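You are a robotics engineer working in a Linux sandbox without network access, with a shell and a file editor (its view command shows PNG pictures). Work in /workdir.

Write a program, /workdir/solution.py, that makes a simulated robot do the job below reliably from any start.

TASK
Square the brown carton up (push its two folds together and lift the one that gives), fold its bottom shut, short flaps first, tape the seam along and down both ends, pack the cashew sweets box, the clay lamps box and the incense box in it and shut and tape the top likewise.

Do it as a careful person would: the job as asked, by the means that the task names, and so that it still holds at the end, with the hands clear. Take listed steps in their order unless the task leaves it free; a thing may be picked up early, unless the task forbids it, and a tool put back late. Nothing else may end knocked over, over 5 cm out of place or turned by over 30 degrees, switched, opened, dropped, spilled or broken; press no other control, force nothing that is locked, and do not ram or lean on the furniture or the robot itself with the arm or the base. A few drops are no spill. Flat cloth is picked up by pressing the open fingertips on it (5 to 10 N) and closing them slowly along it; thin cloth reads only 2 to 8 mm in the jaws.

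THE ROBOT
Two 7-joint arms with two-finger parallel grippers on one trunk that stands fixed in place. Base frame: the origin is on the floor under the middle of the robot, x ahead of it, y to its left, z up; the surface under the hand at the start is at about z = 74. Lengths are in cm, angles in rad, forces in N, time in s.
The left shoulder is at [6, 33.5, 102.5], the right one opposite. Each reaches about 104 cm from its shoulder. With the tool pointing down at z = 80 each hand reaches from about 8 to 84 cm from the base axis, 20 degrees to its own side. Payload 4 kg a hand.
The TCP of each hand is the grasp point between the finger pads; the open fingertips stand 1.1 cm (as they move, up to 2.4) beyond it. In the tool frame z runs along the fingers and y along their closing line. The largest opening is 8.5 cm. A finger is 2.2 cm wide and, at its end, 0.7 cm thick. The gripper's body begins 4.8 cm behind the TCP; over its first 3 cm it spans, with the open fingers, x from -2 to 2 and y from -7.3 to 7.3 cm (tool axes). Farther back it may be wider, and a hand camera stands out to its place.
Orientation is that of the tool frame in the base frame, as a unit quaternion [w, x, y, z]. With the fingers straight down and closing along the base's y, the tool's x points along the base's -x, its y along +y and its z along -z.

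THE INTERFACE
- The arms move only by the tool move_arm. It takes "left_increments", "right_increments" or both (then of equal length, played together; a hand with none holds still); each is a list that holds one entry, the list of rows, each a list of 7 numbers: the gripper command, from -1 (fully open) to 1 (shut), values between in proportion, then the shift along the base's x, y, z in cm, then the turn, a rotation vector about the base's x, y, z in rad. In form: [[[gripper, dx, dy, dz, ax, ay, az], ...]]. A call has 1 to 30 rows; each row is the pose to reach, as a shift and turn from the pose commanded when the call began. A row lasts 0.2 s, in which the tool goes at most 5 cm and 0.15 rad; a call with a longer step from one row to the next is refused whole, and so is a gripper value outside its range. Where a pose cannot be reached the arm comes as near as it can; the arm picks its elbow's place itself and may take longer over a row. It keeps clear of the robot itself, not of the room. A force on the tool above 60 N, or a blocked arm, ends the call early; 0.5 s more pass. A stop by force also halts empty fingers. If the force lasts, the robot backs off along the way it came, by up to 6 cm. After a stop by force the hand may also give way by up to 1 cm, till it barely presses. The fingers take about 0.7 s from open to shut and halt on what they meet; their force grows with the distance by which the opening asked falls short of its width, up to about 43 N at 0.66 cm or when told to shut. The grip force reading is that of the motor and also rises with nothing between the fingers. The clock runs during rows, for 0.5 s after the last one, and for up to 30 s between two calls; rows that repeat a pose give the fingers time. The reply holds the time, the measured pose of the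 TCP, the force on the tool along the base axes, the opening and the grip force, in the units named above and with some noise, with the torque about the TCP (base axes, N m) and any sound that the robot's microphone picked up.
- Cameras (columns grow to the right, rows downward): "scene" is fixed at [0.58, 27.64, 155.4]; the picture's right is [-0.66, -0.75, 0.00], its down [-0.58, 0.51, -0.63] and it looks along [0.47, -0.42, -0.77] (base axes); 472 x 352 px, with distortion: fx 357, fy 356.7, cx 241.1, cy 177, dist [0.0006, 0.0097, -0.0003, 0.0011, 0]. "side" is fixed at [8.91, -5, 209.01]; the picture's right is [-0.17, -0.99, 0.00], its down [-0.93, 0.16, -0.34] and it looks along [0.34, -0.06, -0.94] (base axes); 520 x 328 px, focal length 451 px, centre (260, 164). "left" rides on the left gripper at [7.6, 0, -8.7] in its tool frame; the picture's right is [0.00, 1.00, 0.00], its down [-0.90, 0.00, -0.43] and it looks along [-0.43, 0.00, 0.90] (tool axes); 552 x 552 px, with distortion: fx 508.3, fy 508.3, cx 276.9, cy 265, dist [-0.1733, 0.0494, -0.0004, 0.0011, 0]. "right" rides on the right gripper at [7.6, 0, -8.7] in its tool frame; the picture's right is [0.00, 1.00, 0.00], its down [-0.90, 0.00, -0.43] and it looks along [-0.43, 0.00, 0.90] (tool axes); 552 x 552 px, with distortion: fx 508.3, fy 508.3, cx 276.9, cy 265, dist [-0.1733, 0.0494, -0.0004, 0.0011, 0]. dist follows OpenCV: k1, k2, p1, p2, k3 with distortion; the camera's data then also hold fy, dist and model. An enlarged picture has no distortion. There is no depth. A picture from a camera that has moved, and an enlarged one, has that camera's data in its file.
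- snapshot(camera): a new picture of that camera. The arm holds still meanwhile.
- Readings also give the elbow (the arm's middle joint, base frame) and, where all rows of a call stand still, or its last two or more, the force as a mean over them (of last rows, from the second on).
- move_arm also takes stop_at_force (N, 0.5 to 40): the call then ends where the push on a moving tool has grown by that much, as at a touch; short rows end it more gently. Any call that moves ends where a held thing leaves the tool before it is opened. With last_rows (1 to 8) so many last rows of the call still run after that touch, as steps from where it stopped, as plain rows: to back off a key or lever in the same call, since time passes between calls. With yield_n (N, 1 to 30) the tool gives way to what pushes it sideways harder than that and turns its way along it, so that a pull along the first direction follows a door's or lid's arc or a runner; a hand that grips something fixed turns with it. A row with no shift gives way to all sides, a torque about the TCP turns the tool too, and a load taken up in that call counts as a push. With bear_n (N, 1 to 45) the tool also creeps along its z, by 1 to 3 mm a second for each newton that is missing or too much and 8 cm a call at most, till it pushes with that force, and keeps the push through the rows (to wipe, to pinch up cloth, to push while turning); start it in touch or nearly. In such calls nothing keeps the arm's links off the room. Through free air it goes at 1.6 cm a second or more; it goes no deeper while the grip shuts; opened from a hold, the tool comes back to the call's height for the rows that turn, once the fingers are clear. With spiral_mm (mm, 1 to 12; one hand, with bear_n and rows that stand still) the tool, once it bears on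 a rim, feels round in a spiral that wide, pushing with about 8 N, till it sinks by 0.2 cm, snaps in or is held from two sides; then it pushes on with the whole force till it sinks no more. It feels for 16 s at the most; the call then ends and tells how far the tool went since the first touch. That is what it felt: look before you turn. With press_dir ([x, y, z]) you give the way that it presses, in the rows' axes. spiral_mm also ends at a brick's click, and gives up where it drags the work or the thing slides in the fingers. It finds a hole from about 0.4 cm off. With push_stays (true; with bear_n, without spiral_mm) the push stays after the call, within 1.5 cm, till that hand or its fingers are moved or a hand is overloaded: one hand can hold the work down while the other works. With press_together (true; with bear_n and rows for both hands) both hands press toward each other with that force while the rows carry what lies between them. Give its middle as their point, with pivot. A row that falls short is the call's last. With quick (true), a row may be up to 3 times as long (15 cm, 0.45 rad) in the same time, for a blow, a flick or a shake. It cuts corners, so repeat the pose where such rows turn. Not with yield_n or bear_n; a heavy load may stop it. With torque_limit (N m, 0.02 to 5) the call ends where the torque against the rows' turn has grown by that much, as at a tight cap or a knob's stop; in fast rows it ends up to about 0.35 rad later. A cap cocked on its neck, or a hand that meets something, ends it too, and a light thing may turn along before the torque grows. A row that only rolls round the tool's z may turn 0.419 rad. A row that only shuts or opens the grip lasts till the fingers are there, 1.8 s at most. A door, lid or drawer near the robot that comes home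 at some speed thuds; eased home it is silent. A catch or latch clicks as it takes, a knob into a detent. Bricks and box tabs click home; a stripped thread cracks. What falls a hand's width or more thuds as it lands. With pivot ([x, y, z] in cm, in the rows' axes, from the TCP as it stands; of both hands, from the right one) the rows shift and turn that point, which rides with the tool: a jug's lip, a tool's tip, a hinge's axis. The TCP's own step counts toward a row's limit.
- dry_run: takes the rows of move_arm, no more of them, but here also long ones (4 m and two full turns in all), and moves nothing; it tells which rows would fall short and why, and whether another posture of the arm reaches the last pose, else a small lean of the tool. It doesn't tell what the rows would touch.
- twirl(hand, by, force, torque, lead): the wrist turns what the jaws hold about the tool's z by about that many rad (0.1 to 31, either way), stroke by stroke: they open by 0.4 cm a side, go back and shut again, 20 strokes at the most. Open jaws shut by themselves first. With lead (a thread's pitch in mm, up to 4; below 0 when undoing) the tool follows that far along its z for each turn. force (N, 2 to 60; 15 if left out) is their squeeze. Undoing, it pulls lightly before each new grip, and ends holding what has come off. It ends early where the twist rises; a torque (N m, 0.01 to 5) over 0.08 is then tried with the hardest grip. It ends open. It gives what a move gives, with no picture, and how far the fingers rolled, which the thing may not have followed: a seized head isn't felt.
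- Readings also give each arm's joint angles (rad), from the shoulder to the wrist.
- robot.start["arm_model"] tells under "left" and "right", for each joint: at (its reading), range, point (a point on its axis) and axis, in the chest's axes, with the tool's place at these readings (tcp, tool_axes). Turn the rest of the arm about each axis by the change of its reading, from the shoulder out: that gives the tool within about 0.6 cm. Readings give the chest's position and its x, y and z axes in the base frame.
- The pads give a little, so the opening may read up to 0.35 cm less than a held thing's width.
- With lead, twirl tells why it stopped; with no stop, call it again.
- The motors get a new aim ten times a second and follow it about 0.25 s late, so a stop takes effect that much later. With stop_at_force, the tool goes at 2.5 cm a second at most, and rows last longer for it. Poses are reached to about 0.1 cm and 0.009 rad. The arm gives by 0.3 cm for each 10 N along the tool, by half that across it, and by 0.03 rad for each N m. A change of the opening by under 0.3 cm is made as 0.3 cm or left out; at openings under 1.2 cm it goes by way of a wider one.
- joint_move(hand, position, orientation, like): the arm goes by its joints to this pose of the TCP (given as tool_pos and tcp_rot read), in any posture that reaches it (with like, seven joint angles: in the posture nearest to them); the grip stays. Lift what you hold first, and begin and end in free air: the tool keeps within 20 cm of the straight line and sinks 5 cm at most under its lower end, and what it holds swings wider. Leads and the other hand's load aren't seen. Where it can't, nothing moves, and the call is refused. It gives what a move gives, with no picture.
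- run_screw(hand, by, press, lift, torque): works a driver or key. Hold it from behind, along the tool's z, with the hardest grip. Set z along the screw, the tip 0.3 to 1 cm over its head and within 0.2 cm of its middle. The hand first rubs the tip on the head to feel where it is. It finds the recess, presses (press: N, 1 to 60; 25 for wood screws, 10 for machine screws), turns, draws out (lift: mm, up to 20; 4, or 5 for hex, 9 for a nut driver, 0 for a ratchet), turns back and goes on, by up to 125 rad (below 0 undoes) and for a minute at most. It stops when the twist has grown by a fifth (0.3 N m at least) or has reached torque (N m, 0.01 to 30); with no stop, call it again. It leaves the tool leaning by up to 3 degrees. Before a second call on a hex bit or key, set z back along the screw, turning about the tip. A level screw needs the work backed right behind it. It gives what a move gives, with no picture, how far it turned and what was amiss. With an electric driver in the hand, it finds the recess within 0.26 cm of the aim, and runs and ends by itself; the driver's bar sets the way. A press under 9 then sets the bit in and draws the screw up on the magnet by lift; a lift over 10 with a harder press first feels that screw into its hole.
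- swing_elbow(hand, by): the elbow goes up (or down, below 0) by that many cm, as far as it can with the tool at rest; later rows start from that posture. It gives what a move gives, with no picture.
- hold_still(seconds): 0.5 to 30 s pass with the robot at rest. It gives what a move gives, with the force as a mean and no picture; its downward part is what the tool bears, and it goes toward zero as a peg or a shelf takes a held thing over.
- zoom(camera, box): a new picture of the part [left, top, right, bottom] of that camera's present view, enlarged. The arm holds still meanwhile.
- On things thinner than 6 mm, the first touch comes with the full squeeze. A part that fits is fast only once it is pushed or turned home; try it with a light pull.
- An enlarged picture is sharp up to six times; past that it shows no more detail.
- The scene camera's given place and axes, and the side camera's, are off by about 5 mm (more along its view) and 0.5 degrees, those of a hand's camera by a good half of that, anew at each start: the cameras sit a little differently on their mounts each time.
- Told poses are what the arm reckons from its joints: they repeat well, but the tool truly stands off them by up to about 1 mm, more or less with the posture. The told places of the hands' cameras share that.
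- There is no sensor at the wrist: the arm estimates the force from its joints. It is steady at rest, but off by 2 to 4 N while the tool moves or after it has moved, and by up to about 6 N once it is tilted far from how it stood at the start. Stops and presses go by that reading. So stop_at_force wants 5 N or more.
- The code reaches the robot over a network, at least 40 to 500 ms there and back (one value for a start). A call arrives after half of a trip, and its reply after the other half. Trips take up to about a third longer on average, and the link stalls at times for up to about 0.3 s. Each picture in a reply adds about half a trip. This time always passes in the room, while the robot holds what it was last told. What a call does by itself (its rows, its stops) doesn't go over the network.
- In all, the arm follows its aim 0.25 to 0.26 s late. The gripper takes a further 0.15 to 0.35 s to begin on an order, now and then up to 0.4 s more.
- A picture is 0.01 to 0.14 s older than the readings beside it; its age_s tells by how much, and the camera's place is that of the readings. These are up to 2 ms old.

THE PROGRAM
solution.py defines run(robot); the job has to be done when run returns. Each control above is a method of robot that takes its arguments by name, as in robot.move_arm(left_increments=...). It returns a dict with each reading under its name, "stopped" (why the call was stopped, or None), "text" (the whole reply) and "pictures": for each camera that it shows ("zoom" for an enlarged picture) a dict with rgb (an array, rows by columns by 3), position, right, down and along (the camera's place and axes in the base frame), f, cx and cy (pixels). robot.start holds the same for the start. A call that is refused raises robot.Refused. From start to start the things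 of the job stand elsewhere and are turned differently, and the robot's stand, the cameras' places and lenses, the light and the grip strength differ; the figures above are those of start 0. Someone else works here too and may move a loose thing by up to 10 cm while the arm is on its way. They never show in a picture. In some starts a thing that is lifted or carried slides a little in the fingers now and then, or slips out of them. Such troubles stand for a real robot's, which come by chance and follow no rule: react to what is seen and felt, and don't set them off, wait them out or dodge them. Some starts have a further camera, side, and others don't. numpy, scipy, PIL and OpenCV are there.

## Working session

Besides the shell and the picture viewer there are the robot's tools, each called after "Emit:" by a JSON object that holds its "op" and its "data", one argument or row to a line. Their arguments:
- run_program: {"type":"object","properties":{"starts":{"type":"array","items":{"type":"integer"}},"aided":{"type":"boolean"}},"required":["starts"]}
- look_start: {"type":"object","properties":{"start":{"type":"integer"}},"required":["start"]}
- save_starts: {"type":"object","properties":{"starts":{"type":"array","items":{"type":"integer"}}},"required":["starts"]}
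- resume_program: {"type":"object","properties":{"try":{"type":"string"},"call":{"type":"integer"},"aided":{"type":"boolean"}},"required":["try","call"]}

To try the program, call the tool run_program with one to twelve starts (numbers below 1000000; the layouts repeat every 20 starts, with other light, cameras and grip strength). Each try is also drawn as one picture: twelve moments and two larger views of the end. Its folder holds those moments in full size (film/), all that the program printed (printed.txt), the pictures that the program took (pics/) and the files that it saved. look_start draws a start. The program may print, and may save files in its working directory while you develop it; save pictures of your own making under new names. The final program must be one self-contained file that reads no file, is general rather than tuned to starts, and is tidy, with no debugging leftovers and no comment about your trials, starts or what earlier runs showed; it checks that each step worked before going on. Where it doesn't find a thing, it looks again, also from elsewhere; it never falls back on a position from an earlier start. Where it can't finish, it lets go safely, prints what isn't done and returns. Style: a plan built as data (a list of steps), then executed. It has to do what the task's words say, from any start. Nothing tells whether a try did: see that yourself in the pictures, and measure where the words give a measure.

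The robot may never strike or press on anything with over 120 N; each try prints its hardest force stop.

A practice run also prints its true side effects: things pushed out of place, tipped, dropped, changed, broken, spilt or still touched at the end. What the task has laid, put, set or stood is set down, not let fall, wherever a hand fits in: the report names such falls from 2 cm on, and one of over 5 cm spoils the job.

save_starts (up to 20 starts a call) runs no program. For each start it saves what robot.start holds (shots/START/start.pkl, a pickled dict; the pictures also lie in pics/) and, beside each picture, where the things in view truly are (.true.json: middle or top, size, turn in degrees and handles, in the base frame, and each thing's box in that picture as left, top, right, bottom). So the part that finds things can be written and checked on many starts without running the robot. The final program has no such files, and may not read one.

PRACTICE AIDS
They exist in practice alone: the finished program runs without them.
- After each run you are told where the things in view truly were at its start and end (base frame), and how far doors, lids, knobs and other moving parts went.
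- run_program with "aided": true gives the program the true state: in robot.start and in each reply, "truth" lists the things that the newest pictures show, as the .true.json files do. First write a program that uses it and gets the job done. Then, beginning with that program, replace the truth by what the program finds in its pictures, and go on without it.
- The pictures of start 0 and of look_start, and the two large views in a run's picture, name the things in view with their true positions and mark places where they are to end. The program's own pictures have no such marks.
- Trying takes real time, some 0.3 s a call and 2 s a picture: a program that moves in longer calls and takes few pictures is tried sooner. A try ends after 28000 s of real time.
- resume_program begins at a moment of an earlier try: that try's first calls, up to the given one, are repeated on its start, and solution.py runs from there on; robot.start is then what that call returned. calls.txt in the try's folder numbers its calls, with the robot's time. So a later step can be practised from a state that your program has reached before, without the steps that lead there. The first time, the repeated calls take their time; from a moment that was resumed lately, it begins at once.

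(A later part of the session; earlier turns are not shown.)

Emit:
{"op": "run_program", "data": {
  "starts": [20,21,22,23,25,26,29,32,39],
  "aided": true
}}

```text
start 20: the program ran to its end; ended at 435 s after 285 calls; force stops 0; side effects: none; picture: runs/096_start20/film.png
truly, at the start (base frame, cm): brown carton middle [47.0, -16.0, 74.2], turned -76.0 degrees; cashew sweets box middle [37.5, 16.9, 75.7], turned -133.0 degrees; brown carton inside top [42.7, -17.1, 82.8], turned -76.0 degrees; clay lamps box middle [51.1, 7.3, 75.9], turned 71.0 degrees; incense box middle [65.8, 12.4, 75.2], turned 57.0 degrees; brown carton back wall middle [51.0, -32.5, 75.2], turned to 178.0 degrees (shut 90.0, open 0.0); brown carton back bottom flap middle [41.9, -34.8, 75.2], turned to 0.0 degrees (shut 90.0, open 0.0); brown carton left top flap middle [54.9, -10.5, 74.9], turned to 0.0 degrees (shut 90.0, open 0.0); brown carton back top flap middle [60.2, -30.3, 75.2], turned to 0.0 degrees (shut 90.0, open 0.0); brown carton front bottom flap middle [37.9, -18.3, 74.2], turned to 0.0 degrees (shut 90.0, open 0.0); brown carton left wall middle [46.2, -12.6, 74.9], turned to 2.0 degrees (shut 90.0, open 0.0); brown carton left bottom flap middle [37.4, -14.7, 74.9], turned to 0.0 degrees (shut 90.0, open 0.0); brown carton front top flap middle [56.1, -13.8, 74.2], turned to 0.0 degrees (shut 90.0, open 0.0); red tape gun middle [48.9, -60.6, 76.9], turned 10.0 degrees
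truly, at the end (base frame, cm): brown carton middle [42.6, -10.3, 87.6], turned -149.0 degrees; cashew sweets box middle [41.8, 22.0, 75.7], turned -180.0 degrees; brown carton inside top [47.1, -17.7, 92.1], turned -149.0 degrees; clay lamps box middle [55.4, 24.9, 75.9], turned 90.0 degrees; incense box middle [65.7, 18.9, 75.2], turned -90.0 degrees; brown carton back bottom flap middle [49.8, -22.3, 95.4], turned to 52.1 degrees (shut 90.0, open 0.0); brown carton right bottom flap middle [40.3, -21.9, 92.5], turned to 87.7 degrees (shut 90.0, open 0.0); brown carton back wall middle [51.5, -25.2, 87.6], turned to 90.4 degrees (shut 90.0, open 0.0); brown carton right wall middle [36.7, -24.1, 87.6], turned to 89.6 degrees (shut 90.0, open 0.0); brown carton front bottom flap middle [44.3, -13.3, 95.4], turned to 52.1 degrees (shut 90.0, open 0.0); brown carton left bottom flap middle [53.8, -13.7, 92.5], turned to 87.7 degrees (shut 90.0, open 0.0); brown carton back top flap middle [51.5, -25.2, 78.3], turned to 0.0 degrees (shut 90.0, open 0.0); brown carton right top flap middle [36.7, -24.1, 78.7], turned to -0.0 degrees (shut 90.0, open 0.0); brown carton left wall middle [57.5, -11.4, 87.6], turned to 89.6 degrees (shut 90.0, open 0.0)
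truly, parts that move: brown carton back wall turns from 90 (shut) to 0 (open) degrees: 178 at the start, 45.5 to 178 on the way, 90.4 at the end; brown carton back bottom flap turns from 90 (shut) to 0 (open) degrees: 0 at the start, -1.5 to 90.3 on the way, 52.1 at the end; brown carton left top flap turns from 90 (shut) to 0 (open) degrees: 0 at the start, -0.5 to 0 on the way, -0.5 at the end; brown carton back top flap turns from 90 (shut) to 0 (open) degrees: 0 at the start, -0.2 to 2.7 on the way, 0 at the end; brown carton front bottom flap turns from 90 (shut) to 0 (open) degrees: 0 at the start, -3.4 to 90.3 on the way, 52.1 at the end; brown carton left wall turns from 90 (shut) to 0 (open) degrees: 2 at the start, 2 to 134.5 on the way, 89.6 at the end; brown carton left bottom flap turns from 90 (shut) to 0 (open) degrees: 0 at the start, 0 to 94.2 on the way, 87.7 at the end; brown carton front top flap turns from 90 (shut) to 0 (open) degrees: 0 at the start, -0.7 to 1.7 on the way, 1.2 at the end
tape the bottom seam: injected drop 0.80
SETBACK at step 9
take the tape gun for the bottom: the tape gun is not to be seen
take the tape gun for the bottom: the tape gun is not to be seen
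take the tape gun for the bottom: the tape gun is not to be seen
take the tape gun for the bottom: the tape gun is not to be seen
take the tape gun for the bottom: the tape gun is not to be seen
FAILED step 8 take the tape gun for the bottom at call 285, 434.9 s

start 21: the program ran to its end; ended at 375 s after 225 calls; force stops 0; side effects: none; picture: runs/096_start21/film.png
truly, at the start (base frame, cm): brown carton middle [40.1, -16.2, 74.2], turned -65.0 degrees; cashew sweets box middle [32.2, 14.6, 75.7], turned -78.0 degrees; brown carton inside top [36.0, -18.1, 82.8], turned -65.0 degrees; clay lamps box middle [43.4, 11.9, 75.9], turned -61.0 degrees; incense box middle [56.7, 13.3, 75.2], turned -124.0 degrees; brown carton back wall middle [47.2, -31.7, 75.2], turned to 178.0 degrees (shut 90.0, open 0.0); brown carton back top flap middle [55.7, -27.8, 75.2], turned to 0.0 degrees (shut 90.0, open 0.0); brown carton front top flap middle [48.6, -12.3, 74.2], turned to 0.0 degrees (shut 90.0, open 0.0); brown carton back bottom flap middle [38.7, -35.6, 75.2], turned to 0.0 degrees (shut 90.0, open 0.0); brown carton left wall middle [38.6, -13.0, 74.9], turned to 2.0 degrees (shut 90.0, open 0.0); brown carton left top flap middle [46.8, -9.3, 74.9], turned to 0.0 degrees (shut 90.0, open 0.0); carton leaflet middle [75.9, -23.0, 87.3], turned -78.0 degrees; brown carton front bottom flap middle [31.6, -20.1, 74.2], turned to 0.0 degrees (shut 90.0, open 0.0); brown carton left bottom flap middle [30.5, -16.8, 74.9], turned to 0.0 degrees (shut 90.0, open 0.0); red tape gun middle [43.9, -55.6, 76.9], turned 10.0 degrees
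truly, at the end (base frame, cm): brown carton middle [42.5, -10.3, 87.6], turned -148.0 degrees; cashew sweets box middle [42.7, 26.5, 75.7], turned 0.0 degrees; brown carton inside top [47.1, -17.7, 92.1], turned -148.0 degrees; clay lamps box middle [60.9, 29.5, 75.9], turned 0.0 degrees; incense box middle [62.4, 20.5, 75.2], turned -180.0 degrees; brown carton left bottom flap middle [53.7, -13.5, 92.5], turned to 87.6 degrees (shut 90.0, open 0.0); brown carton back bottom flap middle [49.9, -22.2, 95.4], turned to 52.1 degrees (shut 90.0, open 0.0); brown carton front bottom flap middle [44.3, -13.2, 95.4], turned to 52.0 degrees (shut 90.0, open 0.0); brown carton left wall middle [57.4, -11.2, 87.6], turned to 89.7 degrees (shut 90.0, open 0.0); brown carton back wall middle [51.7, -25.0, 87.6], turned to 90.3 degrees (shut 90.0, open 0.0); brown carton right bottom flap middle [40.4, -21.9, 92.5], turned to 87.7 degrees (shut 90.0, open 0.0); brown carton left top flap middle [57.4, -11.2, 78.7], turned to -0.0 degrees (shut 90.0, open 0.0); red tape gun middle [57.7, -25.2, 80.3], turned -145.0 degrees; brown carton right wall middle [36.8, -24.2, 87.6], turned to 89.7 degrees (shut 90.0, open 0.0); carton leaflet middle [78.1, -22.5, 87.3], turned -77.0 degrees; brown carton back top flap middle [51.7, -25.0, 78.3], turned to 0.1 degrees (shut 90.0, open 0.0)
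truly, parts that move: brown carton back wall turns from 90 (shut) to 0 (open) degrees: 178 at the start, 45.1 to 178 on the way, 90.3 at the end; brown carton back top flap turns from 90 (shut) to 0 (open) degrees: 0 at the start, -0.3 to 2.8 on the way, 0.1 at the end; brown carton front top flap turns from 90 (shut) to 0 (open) degrees: 0 at the start, -0.2 to 4.8 on the way, 1.5 at the end; brown carton back bottom flap turns from 90 (shut) to 0 (open) degrees: 0 at the start, -1.4 to 90.3 on the way, 52.1 at the end; brown carton left wall turns from 90 (shut) to 0 (open) degrees: 2 at the start, 2 to 134.9 on the way, 89.7 at the end; brown carton left top flap turns from 90 (shut) to 0 (open) degrees: 0 at the start, 0 to 0 on the way, -0 at the end; brown carton front bottom flap turns from 90 (shut) to 0 (open) degrees: 0 at the start, -0.6 to 90.3 on the way, 52 at the end; brown carton left bottom flap turns from 90 (shut) to 0 (open) degrees: 0 at the start, 0 to 90 on the way, 87.6 at the end
tape the bottom seam: injected drop 0.46
SETBACK at step 9
take the tape gun for the bottom: the right hand cannot reach
take the tape gun for the bottom: the right hand cannot reach
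take the tape gun for the bottom: the right hand cannot reach
take the tape gun for the bottom: the right hand cannot reach
take the tape gun for the bottom: the right hand cannot reach
FAILED step 8 take the tape gun for the bottom at call 225, 374.9 s

start 22: the program ran to its end; ended at 558 s after 278 calls; force stops 0; side effects: none; picture: runs/096_start22/film.png
truly, at the start (base frame, cm): brown carton middle [45.9, -14.9, 74.2], turned -92.0 degrees; cashew sweets box middle [41.8, 14.9, 75.7], turned -55.0 degrees; brown carton inside top [41.5, -14.7, 82.8], turned -92.0 degrees; clay lamps box middle [57.6, 9.3, 75.9], turned -94.0 degrees; incense box middle [73.8, 2.5, 75.2], turned -87.0 degrees; brown carton back wall middle [45.4, -31.8, 75.2], turned to 178.0 degrees (shut 90.0, open 0.0); brown carton back top flap middle [54.8, -32.1, 75.2], turned to 0.0 degrees (shut 90.0, open 0.0); brown carton back bottom flap middle [36.0, -31.6, 75.2], turned to 0.0 degrees (shut 90.0, open 0.0); brown carton front top flap middle [55.3, -15.1, 74.2], turned to 0.0 degrees (shut 90.0, open 0.0); brown carton left wall middle [46.0, -11.3, 74.9], turned to 2.0 degrees (shut 90.0, open 0.0); brown carton left top flap middle [55.0, -11.6, 74.9], turned to 0.0 degrees (shut 90.0, open 0.0); brown carton front bottom flap middle [36.5, -14.6, 74.2], turned to 0.0 degrees (shut 90.0, open 0.0); brown carton left bottom flap middle [37.0, -11.1, 74.9], turned to 0.0 degrees (shut 90.0, open 0.0); red tape gun middle [53.9, -55.6, 76.9], turned 10.0 degrees
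truly, at the end (base frame, cm): brown carton middle [42.3, -10.5, 87.6], turned -147.0 degrees; cashew sweets box middle [41.9, 22.0, 75.7], turned 0.0 degrees; brown carton inside top [46.9, -17.8, 92.1], turned -147.0 degrees; clay lamps box middle [59.9, 22.0, 75.9], turned 0.0 degrees; incense box middle [69.0, 31.0, 75.2], turned 0.0 degrees; brown carton back bottom flap middle [49.8, -22.2, 95.4], turned to 52.1 degrees (shut 90.0, open 0.0); brown carton right bottom flap middle [40.3, -22.0, 92.5], turned to 87.4 degrees (shut 90.0, open 0.0); brown carton back wall middle [51.6, -25.1, 87.6], turned to 90.1 degrees (shut 90.0, open 0.0); brown carton right wall middle [36.7, -24.3, 87.6], turned to 89.9 degrees (shut 90.0, open 0.0); brown carton front bottom flap middle [44.1, -13.3, 95.4], turned to 52.1 degrees (shut 90.0, open 0.0); brown carton left bottom flap middle [53.6, -13.5, 92.5], turned to 87.4 degrees (shut 90.0, open 0.0); brown carton back top flap middle [51.6, -25.1, 78.3], turned to 0.3 degrees (shut 90.0, open 0.0); brown carton right top flap middle [36.7, -24.3, 78.7], turned to -0.0 degrees (shut 90.0, open 0.0); brown carton left wall middle [57.2, -11.2, 87.6], turned to 89.9 degrees (shut 90.0, open 0.0)
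truly, parts that move: brown carton back wall turns from 90 (shut) to 0 (open) degrees: 178 at the start, 45.9 to 178 on the way, 90.1 at the end; brown carton back top flap turns from 90 (shut) to 0 (open) degrees: 0 at the start, -0.1 to 2.6 on the way, 0.3 at the end; brown carton back bottom flap turns from 90 (shut) to 0 (open) degrees: 0 at the start, -1.5 to 90.3 on the way, 52.1 at the end; brown carton front top flap turns from 90 (shut) to 0 (open) degrees: 0 at the start, -0.2 to 2.3 on the way, 1.5 at the end; brown carton left wall turns from 90 (shut) to 0 (open) degrees: 2 at the start, 2 to 134.1 on the way, 89.9 at the end; brown carton left top flap turns from 90 (shut) to 0 (open) degrees: 0 at the start, 0 to 1.4 on the way, 1.4 at the end; brown carton front bottom flap turns from 90 (shut) to 0 (open) degrees: 0 at the start, -3.5 to 90.3 on the way, 52.1 at the end; brown carton left bottom flap turns from 90 (shut) to 0 (open) degrees: 0 at the start, 0 to 95.5 on the way, 87.4 at the end
tape the bottom seam: injected drop 0.80
SETBACK at step 9
take the tape gun for the bottom: the tape gun is not to be seen
take the tape gun for the bottom: the tape gun is not to be seen
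take the tape gun for the bottom: the tape gun is not to be seen
take the tape gun for the bottom: the tape gun lies out of reach
take the tape gun for the bottom: the tape gun is not to be seen
FAILED step 8 take the tape gun for the bottom at call 278, 557.3 s

start 23: the program ran to its end; ended at 321 s after 168 calls; force stops 0; side effects: none; picture: runs/096_start23/film.png
truly, at the start (base frame, cm): brown carton middle [45.3, -13.4, 74.2], turned -116.0 degrees; cashew sweets box middle [30.7, 21.1, 75.7], turned 53.0 degrees; brown carton inside top [41.3, -11.4, 82.8], turned -116.0 degrees; clay lamps box middle [42.5, 15.7, 75.9], turned -79.0 degrees; incense box middle [60.7, 7.0, 75.2], turned -154.0 degrees; brown carton back top flap middle [46.2, -32.8, 75.2], turned to 0.0 degrees (shut 90.0, open 0.0); brown carton back wall middle [37.8, -28.6, 75.2], turned to 178.0 degrees (shut 90.0, open 0.0); brown carton front top flap middle [53.7, -17.5, 74.2], turned to 0.0 degrees (shut 90.0, open 0.0); brown carton left top flap middle [54.9, -14.2, 74.9], turned to 0.0 degrees (shut 90.0, open 0.0); brown carton left wall middle [46.8, -10.2, 74.9], turned to 2.0 degrees (shut 90.0, open 0.0); brown carton back bottom flap middle [29.4, -24.5, 75.2], turned to 0.0 degrees (shut 90.0, open 0.0); brown carton front bottom flap middle [36.9, -9.3, 74.2], turned to 0.0 degrees (shut 90.0, open 0.0); brown carton right bottom flap middle [28.2, -27.8, 74.5], turned to -0.0 degrees (shut 90.0, open 0.0); carton leaflet middle [77.3, -27.8, 87.3], turned -79.0 degrees; brown carton left bottom flap middle [38.7, -6.3, 74.9], turned to 0.0 degrees (shut 90.0, open 0.0); red tape gun middle [43.9, -55.6, 76.9], turned 10.0 degrees
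truly, at the end (base frame, cm): brown carton middle [42.1, -10.5, 87.6], turned -147.0 degrees; cashew sweets box middle [41.2, 34.1, 75.7], turned -90.0 degrees; brown carton inside top [46.8, -17.8, 92.1], turned -147.0 degrees; clay lamps box middle [51.7, 25.1, 75.9], turned -90.0 degrees; incense box middle [63.8, 19.0, 75.2], turned 90.0 degrees; brown carton left bottom flap middle [53.4, -13.6, 92.5], turned to 87.6 degrees (shut 90.0, open 0.0); brown carton back bottom flap middle [49.6, -22.3, 95.4], turned to 52.1 degrees (shut 90.0, open 0.0); brown carton front bottom flap middle [43.9, -13.4, 95.4], turned to 52.1 degrees (shut 90.0, open 0.0); brown carton left wall middle [57.0, -11.3, 87.6], turned to 89.7 degrees (shut 90.0, open 0.0); brown carton back wall middle [51.4, -25.2, 87.6], turned to 90.3 degrees (shut 90.0, open 0.0); brown carton right bottom flap middle [40.1, -22.1, 92.5], turned to 87.6 degrees (shut 90.0, open 0.0); brown carton left top flap middle [57.0, -11.3, 78.7], turned to 0.0 degrees (shut 90.0, open 0.0); red tape gun middle [60.9, -23.2, 80.9], turned -143.0 degrees; carton leaflet middle [79.8, -27.0, 87.3], turned -82.0 degrees; brown carton right wall middle [36.5, -24.5, 87.6], turned to 89.7 degrees (shut 90.0, open 0.0); brown carton back top flap middle [51.4, -25.2, 78.3], turned to 0.0 degrees (shut 90.0, open 0.0)
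truly, parts that move: brown carton back top flap turns from 90 (shut) to 0 (open) degrees: 0 at the start, 0 to 2.6 on the way, 0 at the end; brown carton back wall turns from 90 (shut) to 0 (open) degrees: 178 at the start, 45.4 to 178 on the way, 90.3 at the end; brown carton front top flap turns from 90 (shut) to 0 (open) degrees: 0 at the start, -1 to 2 on the way, 1.2 at the end; brown carton left top flap turns from 90 (shut) to 0 (open) degrees: 0 at the start, 0 to 0 on the way, 0 at the end; brown carton left wall turns from 90 (shut) to 0 (open) degrees: 2 at the start, 2 to 134.6 on the way, 89.7 at the end; brown carton back bottom flap turns from 90 (shut) to 0 (open) degrees: 0 at the start, -1.4 to 90.3 on the way, 52.1 at the end; brown carton front bottom flap turns from 90 (shut) to 0 (open) degrees: 0 at the start, -2.8 to 90.3 on the way, 52.1 at the end; brown carton right bottom flap turns from 90 (shut) to 0 (open) degrees: -0 at the start, -0 to 99.7 on the way, 87.6 at the end
tape the bottom seam: injected drop 0.42
SETBACK at step 9
take the tape gun for the bottom: the right hand cannot reach
take the tape gun for the bottom: the right hand cannot reach
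take the tape gun for the bottom: the right hand cannot reach
take the tape gun for the bottom: the right hand cannot reach
take the tape gun for the bottom: the right hand cannot reach
FAILED step 8 take the tape gun for the bottom at call 168, 320.8 s

start 25: the program ran to its end; ended at 359 s after 204 calls; force stops 0; side effects: none; picture: runs/096_start25/film.png
truly, at the start (base frame, cm): brown carton middle [40.8, -17.3, 74.2], turned -109.0 degrees; cashew sweets box middle [27.4, 13.7, 75.7], turned -60.0 degrees; brown carton inside top [36.6, -15.9, 82.8], turned -109.0 degrees; clay lamps box middle [37.4, 5.0, 75.9], turned -89.0 degrees; incense box middle [47.5, 12.6, 75.2], turned -105.0 degrees; brown carton back top flap middle [44.1, -36.5, 75.2], turned to 0.0 degrees (shut 90.0, open 0.0); brown carton back wall middle [35.2, -33.4, 75.2], turned to 178.0 degrees (shut 90.0, open 0.0); brown carton front top flap middle [49.7, -20.4, 74.2], turned to 0.0 degrees (shut 90.0, open 0.0); brown carton left top flap middle [50.4, -17.0, 74.9], turned to 0.0 degrees (shut 90.0, open 0.0); carton leaflet middle [69.5, -20.3, 87.3], turned -107.0 degrees; brown carton back bottom flap middle [26.3, -30.3, 75.2], turned to 0.0 degrees (shut 90.0, open 0.0); brown carton left wall middle [42.0, -14.0, 74.9], turned to 2.0 degrees (shut 90.0, open 0.0); brown carton left bottom flap middle [33.5, -11.1, 74.9], turned to 0.0 degrees (shut 90.0, open 0.0); brown carton front bottom flap middle [31.9, -14.3, 74.2], turned to 0.0 degrees (shut 90.0, open 0.0); red tape gun middle [38.9, -60.6, 76.9], turned 10.0 degrees
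truly, at the end (base frame, cm): brown carton middle [38.2, -10.3, 87.6], turned -148.0 degrees; cashew sweets box middle [43.8, 28.0, 75.7], turned 0.0 degrees; brown carton inside top [42.9, -17.7, 92.1], turned -148.0 degrees; clay lamps box middle [67.7, 17.5, 75.9], turned -90.0 degrees; incense box middle [58.8, 19.0, 75.2], turned -90.0 degrees; brown carton left bottom flap middle [49.5, -13.5, 92.5], turned to 87.7 degrees (shut 90.0, open 0.0); brown carton back bottom flap middle [45.6, -22.2, 95.4], turned to 52.2 degrees (shut 90.0, open 0.0); brown carton front bottom flap middle [40.1, -13.2, 95.4], turned to 52.2 degrees (shut 90.0, open 0.0); brown carton left wall middle [53.1, -11.2, 87.6], turned to 89.5 degrees (shut 90.0, open 0.0); brown carton back wall middle [47.5, -25.1, 87.6], turned to 90.5 degrees (shut 90.0, open 0.0); brown carton right bottom flap middle [36.2, -22.0, 92.5], turned to 87.8 degrees (shut 90.0, open 0.0); brown carton left top flap middle [53.1, -11.2, 78.7], turned to 0.6 degrees (shut 90.0, open 0.0); red tape gun middle [60.3, -20.4, 78.9], turned -107.0 degrees; carton leaflet middle [72.6, -20.9, 87.3], turned -104.0 degrees; brown carton right wall middle [32.6, -24.3, 87.6], turned to 89.5 degrees (shut 90.0, open 0.0); brown carton back top flap middle [47.5, -25.1, 78.3], turned to 0.2 degrees (shut 90.0, open 0.0)
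truly, parts that move: brown carton back top flap turns from 90 (shut) to 0 (open) degrees: 0 at the start, -0.2 to 3.1 on the way, 0.2 at the end; brown carton back wall turns from 90 (shut) to 0 (open) degrees: 178 at the start, 45 to 178 on the way, 90.5 at the end; brown carton front top flap turns from 90 (shut) to 0 (open) degrees: 0 at the start, -0.9 to 1.1 on the way, 1.1 at the end; brown carton left top flap turns from 90 (shut) to 0 (open) degrees: 0 at the start, 0 to 0.6 on the way, 0.6 at the end; brown carton back bottom flap turns from 90 (shut) to 0 (open) degrees: 0 at the start, -1.5 to 90.3 on the way, 52.2 at the end; brown carton left wall turns from 90 (shut) to 0 (open) degrees: 2 at the start, 2 to 135 on the way, 89.5 at the end; brown carton left bottom flap turns from 90 (shut) to 0 (open) degrees: 0 at the start, 0 to 94.7 on the way, 87.7 at the end; brown carton front bottom flap turns from 90 (shut) to 0 (open) degrees: 0 at the start, -3.4 to 90.3 on the way, 52.2 at the end
tape the bottom seam: injected drop 0.37
SETBACK at step 9
take the tape gun for the bottom: the right hand cannot reach
take the tape gun for the bottom: the right hand cannot reach
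take the tape gun for the bottom: the right hand cannot reach
take the tape gun for the bottom: the right hand cannot reach
take the tape gun for the bottom: the right hand cannot reach
FAILED step 8 take the tape gun for the bottom at call 204, 358.7 s

start 26: the program ran to its end; ended at 433 s after 270 calls; force stops 2, the hardest at 60 N; side effects: none; picture: runs/096_start26/film.png
truly, at the start (base frame, cm): brown carton middle [42.8, -15.0, 74.2], turned -64.0 degrees; cashew sweets box middle [35.2, 16.2, 75.7], turned 87.0 degrees; brown carton inside top [38.8, -16.9, 82.8], turned -64.0 degrees; clay lamps box middle [44.3, 9.7, 75.9], turned -92.0 degrees; incense box middle [57.4, 11.8, 75.2], turned 20.0 degrees; brown carton back wall middle [50.1, -30.3, 75.2], turned to 178.0 degrees (shut 90.0, open 0.0); brown carton back top flap middle [58.6, -26.2, 75.2], turned to 0.0 degrees (shut 90.0, open 0.0); brown carton right wall middle [51.7, -33.5, 74.5], turned to 2.0 degrees (shut 90.0, open 0.0); brown carton back bottom flap middle [41.7, -34.3, 75.2], turned to 0.0 degrees (shut 90.0, open 0.0); brown carton right top flap middle [59.8, -29.6, 74.5], turned to -0.0 degrees (shut 90.0, open 0.0); brown carton left wall middle [41.3, -11.8, 74.9], turned to 2.0 degrees (shut 90.0, open 0.0); brown carton front top flap middle [51.3, -10.9, 74.2], turned to 0.0 degrees (shut 90.0, open 0.0); brown carton left top flap middle [49.4, -7.9, 74.9], turned to 0.0 degrees (shut 90.0, open 0.0); brown carton right bottom flap middle [43.5, -37.3, 74.5], turned to -0.0 degrees (shut 90.0, open 0.0); brown carton front bottom flap middle [34.3, -19.0, 74.2], turned to 0.0 degrees (shut 90.0, open 0.0); brown carton left bottom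 flap middle [33.2, -15.7, 74.9], turned to 0.0 degrees (shut 90.0, open 0.0)
truly, at the end (base frame, cm): brown carton middle [42.6, -10.2, 87.6], turned -149.0 degrees; cashew sweets box middle [42.6, 25.0, 75.7], turned -180.0 degrees; brown carton inside top [47.0, -17.6, 92.1], turned -149.0 degrees; clay lamps box middle [44.1, 35.5, 75.9], turned 0.0 degrees; incense box middle [62.1, 20.7, 75.2], turned -100.0 degrees; brown carton back bottom flap middle [49.5, -22.3, 95.4], turned to 52.2 degrees (shut 90.0, open 0.0); brown carton right bottom flap middle [40.2, -21.7, 92.5], turned to 87.9 degrees (shut 90.0, open 0.0); brown carton back wall middle [51.3, -25.2, 87.6], turned to 90.7 degrees (shut 90.0, open 0.0); brown carton right wall middle [36.5, -23.9, 87.6], turned to 89.3 degrees (shut 90.0, open 0.0); brown carton front bottom flap middle [44.3, -13.1, 95.4], turned to 52.1 degrees (shut 90.0, open 0.0); brown carton left bottom flap middle [53.7, -13.6, 92.5], turned to 87.9 degrees (shut 90.0, open 0.0); brown carton back top flap middle [51.3, -25.2, 78.3], turned to -0.3 degrees (shut 90.0, open 0.0); brown carton right top flap middle [36.4, -23.9, 78.7], turned to -0.0 degrees (shut 90.0, open 0.0); brown carton left wall middle [57.4, -11.5, 87.6], turned to 89.3 degrees (shut 90.0, open 0.0)
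truly, parts that move: brown carton back wall turns from 90 (shut) to 0 (open) degrees: 178 at the start, 45.5 to 178 on the way, 90.7 at the end; brown carton back top flap turns from 90 (shut) to 0 (open) degrees: 0 at the start, -0.3 to 3.5 on the way, -0.3 at the end; brown carton right wall turns from 90 (shut) to 0 (open) degrees: 2 at the start, 2 to 134.5 on the way, 89.3 at the end; brown carton back bottom flap turns from 90 (shut) to 0 (open) degrees: 0 at the start, -1.5 to 90.3 on the way, 52.2 at the end; brown carton right top flap turns from 90 (shut) to 0 (open) degrees: -0 at the start, -0 to -0 on the way, -0 at the end; brown carton left wall turns from 90 (shut) to 0 (open) degrees: 2 at the start, 2 to 134.5 on the way, 89.3 at the end; brown carton front top flap turns from 90 (shut) to 0 (open) degrees: 0 at the start, -0.6 to 4.8 on the way, 1.5 at the end; brown carton left top flap turns from 90 (shut) to 0 (open) degrees: 0 at the start, -0.5 to 0 on the way, -0.5 at the end
tape the bottom seam: injected drop 0.91
SETBACK at step 9
take the tape gun for the bottom: stopped in row 5 (right hand): the force on the tool passed its limit at 60 N (the readings are from after the stop); the commanded pose is now the measured one
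take the tape gun for the bottom: the tape gun lies out of reach
take the tape gun for the bottom: the tape gun lies out of reach
take the tape gun for the bottom: stopped in row 5 (right hand): the force on the tool passed its limit at 60 N (the readings are from after the stop); the commanded pose is now the measured one
take the tape gun for the bottom: the tape gun is not to be seen
FAILED step 8 take the tape gun for the bottom at call 270, 432.4 s

start 29: the program ran to its end; ended at 579 s after 302 calls; force stops 0; side effects: none; picture: runs/096_start29/film.png
truly, at the start (base frame, cm): brown carton middle [50.0, -20.4, 74.2], turned -89.0 degrees; cashew sweets box middle [36.0, 3.8, 75.7], turned -113.0 degrees; brown carton inside top [45.5, -20.5, 82.8], turned -89.0 degrees; clay lamps box middle [48.5, 19.9, 75.9], turned 72.0 degrees; incense box middle [60.7, 13.7, 75.2], turned 125.0 degrees; brown carton back wall middle [50.2, -37.4, 75.2], turned to 178.0 degrees (shut 90.0, open 0.0); brown carton back top flap middle [59.5, -37.3, 75.2], turned to 0.0 degrees (shut 90.0, open 0.0); brown carton front top flap middle [59.3, -20.3, 74.2], turned to 0.0 degrees (shut 90.0, open 0.0); brown carton left wall middle [49.9, -16.9, 74.9], turned to 2.0 degrees (shut 90.0, open 0.0); brown carton left top flap middle [58.9, -16.8, 74.9], turned to 0.0 degrees (shut 90.0, open 0.0); brown carton back bottom flap middle [40.8, -37.5, 75.2], turned to 0.0 degrees (shut 90.0, open 0.0); brown carton front bottom flap middle [40.6, -20.6, 74.2], turned to 0.0 degrees (shut 90.0, open 0.0); brown carton left bottom flap middle [40.9, -17.0, 74.9], turned to 0.0 degrees (shut 90.0, open 0.0); red tape gun middle [48.9, -60.6, 76.9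], turned 10.0 degrees; carton leaflet middle [87.2, -16.0, 87.3], turned -98.0 degrees
truly, at the end (base frame, cm): brown carton middle [42.6, -10.2, 87.6], turned -147.0 degrees; cashew sweets box middle [43.1, 38.5, 75.7], turned -180.0 degrees; brown carton inside top [47.4, -17.5, 92.1], turned -147.0 degrees; clay lamps box middle [47.7, 25.0, 75.9], turned 90.0 degrees; incense box middle [62.7, 20.6, 75.2], turned 180.0 degrees; red tape gun middle [49.1, -60.7, 76.9], turned 10.0 degrees; brown carton left bottom flap middle [53.9, -13.2, 92.3], turned to 90.0 degrees (shut 90.0, open 0.0); brown carton front bottom flap middle [45.0, -13.8, 92.7], turned to 90.2 degrees (shut 90.0, open 0.0); brown carton back bottom flap middle [49.6, -21.2, 92.7], turned to 90.2 degrees (shut 90.0, open 0.0); brown carton left wall middle [57.5, -10.9, 87.6], turned to 89.5 degrees (shut 90.0, open 0.0); brown carton right bottom flap middle [40.7, -21.8, 92.3], turned to 90.0 degrees (shut 90.0, open 0.0); brown carton back wall middle [52.0, -24.8, 87.6], turned to 90.5 degrees (shut 90.0, open 0.0); brown carton right wall middle [37.1, -24.2, 87.6], turned to 89.5 degrees (shut 90.0, open 0.0); brown carton left top flap middle [57.5, -10.9, 78.7], turned to 0.0 degrees (shut 90.0, open 0.0); brown carton front top flap middle [42.7, -10.2, 78.3], turned to 0.8 degrees (shut 90.0, open 0.0); brown carton back top flap middle [52.0, -24.8, 78.3], turned to 0.4 degrees (shut 90.0, open 0.0)
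truly, parts that move: brown carton back wall turns from 90 (shut) to 0 (open) degrees: 178 at the start, 45.4 to 178 on the way, 90.5 at the end; brown carton back top flap turns from 90 (shut) to 0 (open) degrees: 0 at the start, -0.5 to 2.4 on the way, 0.4 at the end; brown carton front top flap turns from 90 (shut) to 0 (open) degrees: 0 at the start, -0.7 to 1.4 on the way, 0.8 at the end; brown carton left wall turns from 90 (shut) to 0 (open) degrees: 2 at the start, 2 to 134.6 on the way, 89.5 at the end; brown carton left top flap turns from 90 (shut) to 0 (open) degrees: 0 at the start, 0 to 0 on the way, 0 at the end; brown carton back bottom flap turns from 90 (shut) to 0 (open) degrees: 0 at the start, -1.5 to 90.3 on the way, 90.2 at the end; brown carton front bottom flap turns from 90 (shut) to 0 (open) degrees: 0 at the start, -3.6 to 90.3 on the way, 90.2 at the end; brown carton left bottom flap turns from 90 (shut) to 0 (open) degrees: 0 at the start, 0 to 94.5 on the way, 90 at the end
tape the bottom seam: injected drop 0.46
SETBACK at step 9
take the tape gun for the bottom: the right hand cannot reach
take the tape gun for the bottom: the right hand cannot reach
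done to step 10, call 302, 578.7 s

start 32: the program ran to its end; ended at 476 s after 242 calls; force stops 0; side effects: none; picture: runs/096_start32/film.png
truly, at the start (base frame, cm): brown carton middle [44.8, -1.4, 74.2], turned -71.0 degrees; cashew sweets box middle [50.5, 36.5, 75.7], turned 152.0 degrees; brown carton inside top [40.6, -2.8, 82.8], turned -71.0 degrees; clay lamps box middle [44.7, 22.1, 75.9], turned 115.0 degrees; incense box middle [64.7, 21.0, 75.2], turned -79.0 degrees; brown carton left wall middle [43.7, 1.9, 74.9], turned to 2.0 degrees (shut 90.0, open 0.0); brown carton back wall middle [50.4, -17.5, 75.2], turned to 178.0 degrees (shut 90.0, open 0.0); brown carton front bottom flap middle [36.0, -4.4, 74.2], turned to 0.0 degrees (shut 90.0, open 0.0); brown carton left bottom flap middle [35.2, -1.0, 74.9], turned to 0.0 degrees (shut 90.0, open 0.0); brown carton back bottom flap middle [41.5, -20.5, 75.2], turned to 0.0 degrees (shut 90.0, open 0.0); brown carton front top flap middle [53.7, 1.7, 74.2], turned to 0.0 degrees (shut 90.0, open 0.0); brown carton left top flap middle [52.2, 4.9, 74.9], turned to 0.0 degrees (shut 90.0, open 0.0); brown carton back top flap middle [59.2, -14.4, 75.2], turned to 0.0 degrees (shut 90.0, open 0.0); carton leaflet middle [82.5, -14.6, 87.3], turned -75.0 degrees
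truly, at the end (base frame, cm): brown carton middle [42.7, -9.7, 87.6], turned -148.0 degrees; cashew sweets box middle [50.5, 36.5, 75.7], turned 152.0 degrees; brown carton inside top [47.4, -17.1, 92.1], turned -148.0 degrees; clay lamps box middle [44.3, 48.9, 75.9], turned -180.0 degrees; incense box middle [66.7, 26.4, 75.2], turned -90.0 degrees; red tape gun middle [48.9, -45.6, 76.9], turned 10.0 degrees; brown carton back wall middle [52.0, -24.5, 87.6], turned to 90.2 degrees (shut 90.0, open 0.0); brown carton back bottom flap middle [49.7, -20.8, 92.7], turned to 90.2 degrees (shut 90.0, open 0.0); brown carton left bottom flap middle [54.0, -12.9, 92.3], turned to 90.0 degrees (shut 90.0, open 0.0); brown carton right bottom flap middle [40.7, -21.3, 92.3], turned to 90.0 degrees (shut 90.0, open 0.0); brown carton front bottom flap middle [45.0, -13.4, 92.7], turned to 90.2 degrees (shut 90.0, open 0.0); brown carton right wall middle [37.1, -23.6, 87.6], turned to 89.8 degrees (shut 90.0, open 0.0); brown carton back top flap middle [52.0, -24.4, 78.3], turned to 0.5 degrees (shut 90.0, open 0.0); brown carton left wall middle [57.7, -10.6, 87.6], turned to 89.8 degrees (shut 90.0, open 0.0); brown carton right top flap middle [37.0, -23.6, 78.7], turned to -0.0 degrees (shut 90.0, open 0.0); brown carton left top flap middle [57.7, -10.6, 78.7], turned to 0.0 degrees (shut 90.0, open 0.0)
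truly, parts that move: brown carton left wall turns from 90 (shut) to 0 (open) degrees: 2 at the start, 2 to 133.9 on the way, 89.8 at the end; brown carton back wall turns from 90 (shut) to 0 (open) degrees: 178 at the start, 46.1 to 178 on the way, 90.2 at the end; brown carton front bottom flap turns from 90 (shut) to 0 (open) degrees: 0 at the start, -0.3 to 90.3 on the way, 90.2 at the end; brown carton left bottom flap turns from 90 (shut) to 0 (open) degrees: 0 at the start, 0 to 90 on the way, 90 at the end; brown carton back bottom flap turns from 90 (shut) to 0 (open) degrees: 0 at the start, -1.5 to 90.3 on the way, 90.2 at the end; brown carton front top flap turns from 90 (shut) to 0 (open) degrees: 0 at the start, -1.2 to 6.7 on the way, 1.2 at the end; brown carton left top flap turns from 90 (shut) to 0 (open) degrees: 0 at the start, 0 to 0 on the way, 0 at the end; brown carton back top flap turns from 90 (shut) to 0 (open) degrees: 0 at the start, 0 to 2.3 on the way, 0.5 at the end
tape the bottom seam: injected drop 0.62
SETBACK at step 9
done to step 10, call 242, 475.4 s

start 39: the program ran to its end; ended at 423 s after 260 calls; force stops 0; side effects: none; picture: runs/096_start39/film.png
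truly, at the start (base frame, cm): brown carton middle [39.3, -16.3, 74.2], turned -118.0 degrees; cashew sweets box middle [25.4, 13.4, 75.7], turned -33.0 degrees; brown carton inside top [35.3, -14.2, 82.8], turned -118.0 degrees; clay lamps box middle [37.4, 17.6, 75.9], turned -96.0 degrees; incense box middle [50.4, 8.5, 75.2], turned -42.0 degrees; brown carton back top flap middle [39.4, -35.7, 75.2], turned to 0.0 degrees (shut 90.0, open 0.0); carton leaflet middle [70.9, -24.7, 87.3], turned -95.0 degrees; brown carton front top flap middle [47.5, -20.8, 74.2], turned to 0.0 degrees (shut 90.0, open 0.0); brown carton left top flap middle [48.8, -17.5, 74.9], turned to 0.0 degrees (shut 90.0, open 0.0); brown carton back wall middle [31.1, -31.2, 75.2], turned to 178.0 degrees (shut 90.0, open 0.0); red tape gun middle [38.9, -55.6, 76.9], turned 10.0 degrees; brown carton left wall middle [40.9, -13.2, 74.9], turned to 2.0 degrees (shut 90.0, open 0.0); brown carton back bottom flap middle [22.9, -26.7, 75.2], turned to 0.0 degrees (shut 90.0, open 0.0); brown carton front bottom flap middle [31.0, -11.8, 74.2], turned to 0.0 degrees (shut 90.0, open 0.0); brown carton left bottom flap middle [33.0, -8.9, 74.9], turned to 0.0 degrees (shut 90.0, open 0.0)
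truly, at the end (base frame, cm): brown carton middle [39.0, -10.2, 87.6], turned -149.0 degrees; cashew sweets box middle [43.8, 32.6, 75.7], turned 0.0 degrees; brown carton inside top [43.4, -17.7, 92.1], turned -149.0 degrees; clay lamps box middle [42.4, 22.0, 75.9], turned 0.0 degrees; incense box middle [56.3, 22.2, 75.2], turned -115.0 degrees; brown carton left bottom flap middle [50.1, -13.7, 92.5], turned to 87.6 degrees (shut 90.0, open 0.0); brown carton left wall middle [53.8, -11.5, 87.6], turned to 89.7 degrees (shut 90.0, open 0.0); brown carton front bottom flap middle [40.7, -13.2, 95.4], turned to 51.9 degrees (shut 90.0, open 0.0); brown carton back bottom flap middle [46.0, -22.3, 95.4], turned to 52.0 degrees (shut 90.0, open 0.0); brown carton back wall middle [47.8, -25.2, 87.6], turned to 90.3 degrees (shut 90.0, open 0.0); brown carton right bottom flap middle [36.6, -21.8, 92.5], turned to 87.6 degrees (shut 90.0, open 0.0); brown carton left top flap middle [53.9, -11.5, 78.7], turned to -0.6 degrees (shut 90.0, open 0.0); carton leaflet middle [72.2, -25.5, 87.3], turned -100.0 degrees; brown carton front top flap middle [39.0, -10.3, 78.3], turned to 0.9 degrees (shut 90.0, open 0.0); brown carton back top flap middle [47.8, -25.2, 78.3], turned to 0.1 degrees (shut 90.0, open 0.0); red tape gun middle [68.3, 20.1, 76.9], turned -125.0 degrees
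truly, parts that move: brown carton back top flap turns from 90 (shut) to 0 (open) degrees: 0 at the start, 0 to 2.9 on the way, 0.1 at the end; brown carton front top flap turns from 90 (shut) to 0 (open) degrees: 0 at the start, -0.9 to 4.1 on the way, 0.9 at the end; brown carton left top flap turns from 90 (shut) to 0 (open) degrees: 0 at the start, -0.6 to 0 on the way, -0.6 at the end; brown carton back wall turns from 90 (shut) to 0 (open) degrees: 178 at the start, 45.6 to 178 on the way, 90.3 at the end; brown carton left wall turns from 90 (shut) to 0 (open) degrees: 2 at the start, 2 to 134.4 on the way, 89.7 at the end; brown carton back bottom flap turns from 90 (shut) to 0 (open) degrees: 0 at the start, -1.5 to 90.3 on the way, 52 at the end; brown carton front bottom flap turns from 90 (shut) to 0 (open) degrees: 0 at the start, 0 to 90.3 on the way, 51.9 at the end; brown carton left bottom flap turns from 90 (shut) to 0 (open) degrees: 0 at the start, 0 to 90 on the way, 87.6 at the end
clear the work site: the fingers met something above the cashew sweets box
tape the bottom seam: injected drop 0.82
SETBACK at step 9
take the tape gun for the bottom: the tape gun lies out of reach
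take the tape gun for the bottom: the tape gun lies out of reach
take the tape gun for the bottom: the tape gun lies out of reach
take the tape gun for the bottom: the tape gun lies out of reach
take the tape gun for the bottom: the tape gun lies out of reach
FAILED step 8 take the tape gun for the bottom at call 260, 422.6 s
```

```bash
cd /workdir; python3 - <<'EOF'
import glob,os
from PIL import Image,ImageDraw
runs=sorted(glob.glob('runs/096_*'))
m=Image.new('RGB',(472*3,352*3))
for k,r in enumerate(runs):
    f=sorted(glob.glob(r+'/pics/*_scene.png'))[1]
    im=Image.open(f).convert('RGB').resize((472,352)); ImageDraw.Draw(im).text((2,2),r[-2:],fill=(255,255,0)); m.paste(im,(k%3*472,k//3*352))
m.save('v/a.png')
EOF
for s in 20 21 22 26 39; do echo "== $s"; awk '/INJECTED/{p=1} p' runs/096_start$s/log.txt | sed 's/| .*C([^ ]*//' | grep -v -E "fit fallen|pic |None|raise_elbow|find_gun False" | grep -E "fit tape gun|seen find_gun|!|fetch|set_gun|MOVED" | head -7 | cut -c1-210; done
```

```text
== 20
137 243s tape_seam:1790 L(42.5,-20.9,94.2)F(-1,4,23)w8.7 R(60.4,-9.3,107.3)F(-3,0,1)w8.5  ! heard: thud
141 248s back_off:1107 L(42.4,-20.6,99.6)F(-0,3,0)w8.5 R(60.5,-9.3,107.3)F(-3,0,1)w8.5  ! stopped in row 4 (left hand): the held thing left the tool
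      fit tape gun (43.4,20.9,3.1,180.4,41.1,1.5) 0.68
      fit tape gun and roll (40.8,21.0,2.9,359.9,312.0,7.2) 0.35
      fit tape gun (43.3,21.0,2.7,180.2,109.4,13.2) 0.68
      fit tape gun and roll (43.4,21.0,2.5,179.7,235.4,8.9) 0.34
      fit tape gun (43.4,20.9,2.6,179.7,108.6,12.9) 0.68
== 21
136 252s tape_seam:1790 L(42.3,-20.9,94.1)F(-2,2,22)w8.7 R(53.2,-24.3,114.7)F(1,-3,-1)w8.5  ! heard: thud
140 256s back_off:1107 L(42.1,-20.6,99.7)F(-1,0,0)w8.5 R(53.2,-24.3,114.7)F(0,-3,0)w8.5  ! stopped in row 4 (left hand): the held thing left the tool
      fit tape gun (65.5,-20.4,34.8) 0.25
      fit tape gun (65.2,-18.4,-164.5) 0.32
157 280s travel:564 R(60.1,-12.9,112.7)F(0,-5,-1)w8.5  ! right hand out of reach, approached as far as the arm can: row 8 (row 8: the arm would meet the other arm; short by 2.0 cm and 0.017 rad)
      fit tape gun (65.5,-20.4,34.7) 0.21
      fit tape gun (65.2,-18.6,-165.9) 0.33
== 22
141 326s tape_seam:1790 L(42.8,-21.1,94.2)F(-0,1,24)w8.7 R(60.6,-9.5,107.6)F(-3,-2,2)w8.5  ! heard: thud
      fit tape gun (44.4,24.0,-0.8,184.3,-2.9,-67.8) 0.69
      fit tape gun and roll (44.8,23.1,-3.3,188.2,80.4,-71.3) 0.40
      fit tape gun (43.7,24.0,-0.3,176.8,-2.4,50.4) 0.71
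      fit tape gun and roll (44.2,23.1,-0.1,177.4,67.9,49.9) 0.41
      fit tape gun (43.3,24.0,-0.5,175.4,-3.9,58.9) 0.65
      fit tape gun and roll (44.9,23.3,-0.7,176.4,85.4,62.8) 0.40
== 26
   MOVED ib (63.6,18.9,75.2) (62.1,20.7,75.2) -100.0 0
156 278s tape_seam:1790 L(42.5,-20.9,94.3)F(-1,2,22)w8.7 R(60.6,-9.6,107.4)F(0,1,-1)w8.5  ! heard: thud
181 311s travel:564 R(43.0,21.6,112.8)F(-3,-2,-5)w8.5  ! stopped in row 5 (right hand): the force on the tool passed its limit at 60 N (the readings are from after the stop)
      fit tape gun (78.8,26.4,2.3,-141.2,66.0,-2.0) 0.86
      fit tape gun and roll (79.2,26.9,2.4,-143.8,-4.5,-7.9) 0.72
      fit tape gun (77.9,26.3,3.1,-141.7,65.4,-2.6) 0.86
      fit tape gun and roll (79.1,26.9,2.6,-143.8,-4.8,-7.4) 0.72
== 39
   MOVED ib (58.7,18.9,75.2) (56.3,22.2,75.2) -115.0 0
136 255s tape_seam:1790 L(38.3,-21.0,94.1)F(-0,1,23)w8.7 R(56.5,-9.5,107.4)F(2,1,1)w8.5  ! heard: thud
140 260s back_off:1107 L(38.2,-20.8,101.2)F(-3,0,1)w8.5 R(56.5,-9.5,107.4)F(2,1,2)w8.5  ! stopped in row 5 (left hand): the held thing left the tool
      fit tape gun (72.4,29.4,2.4,55.2,4.0,-2.9) 0.91
      fit tape gun and roll (72.5,29.6,2.5,236.0,-1.6,-1.5) 0.93
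      fit tape gun (72.2,29.0,3.0,55.6,3.4,-1.3) 0.91
      fit tape gun and roll (72.5,29.5,2.8,236.0,358.2,-2.0) 0.93
```

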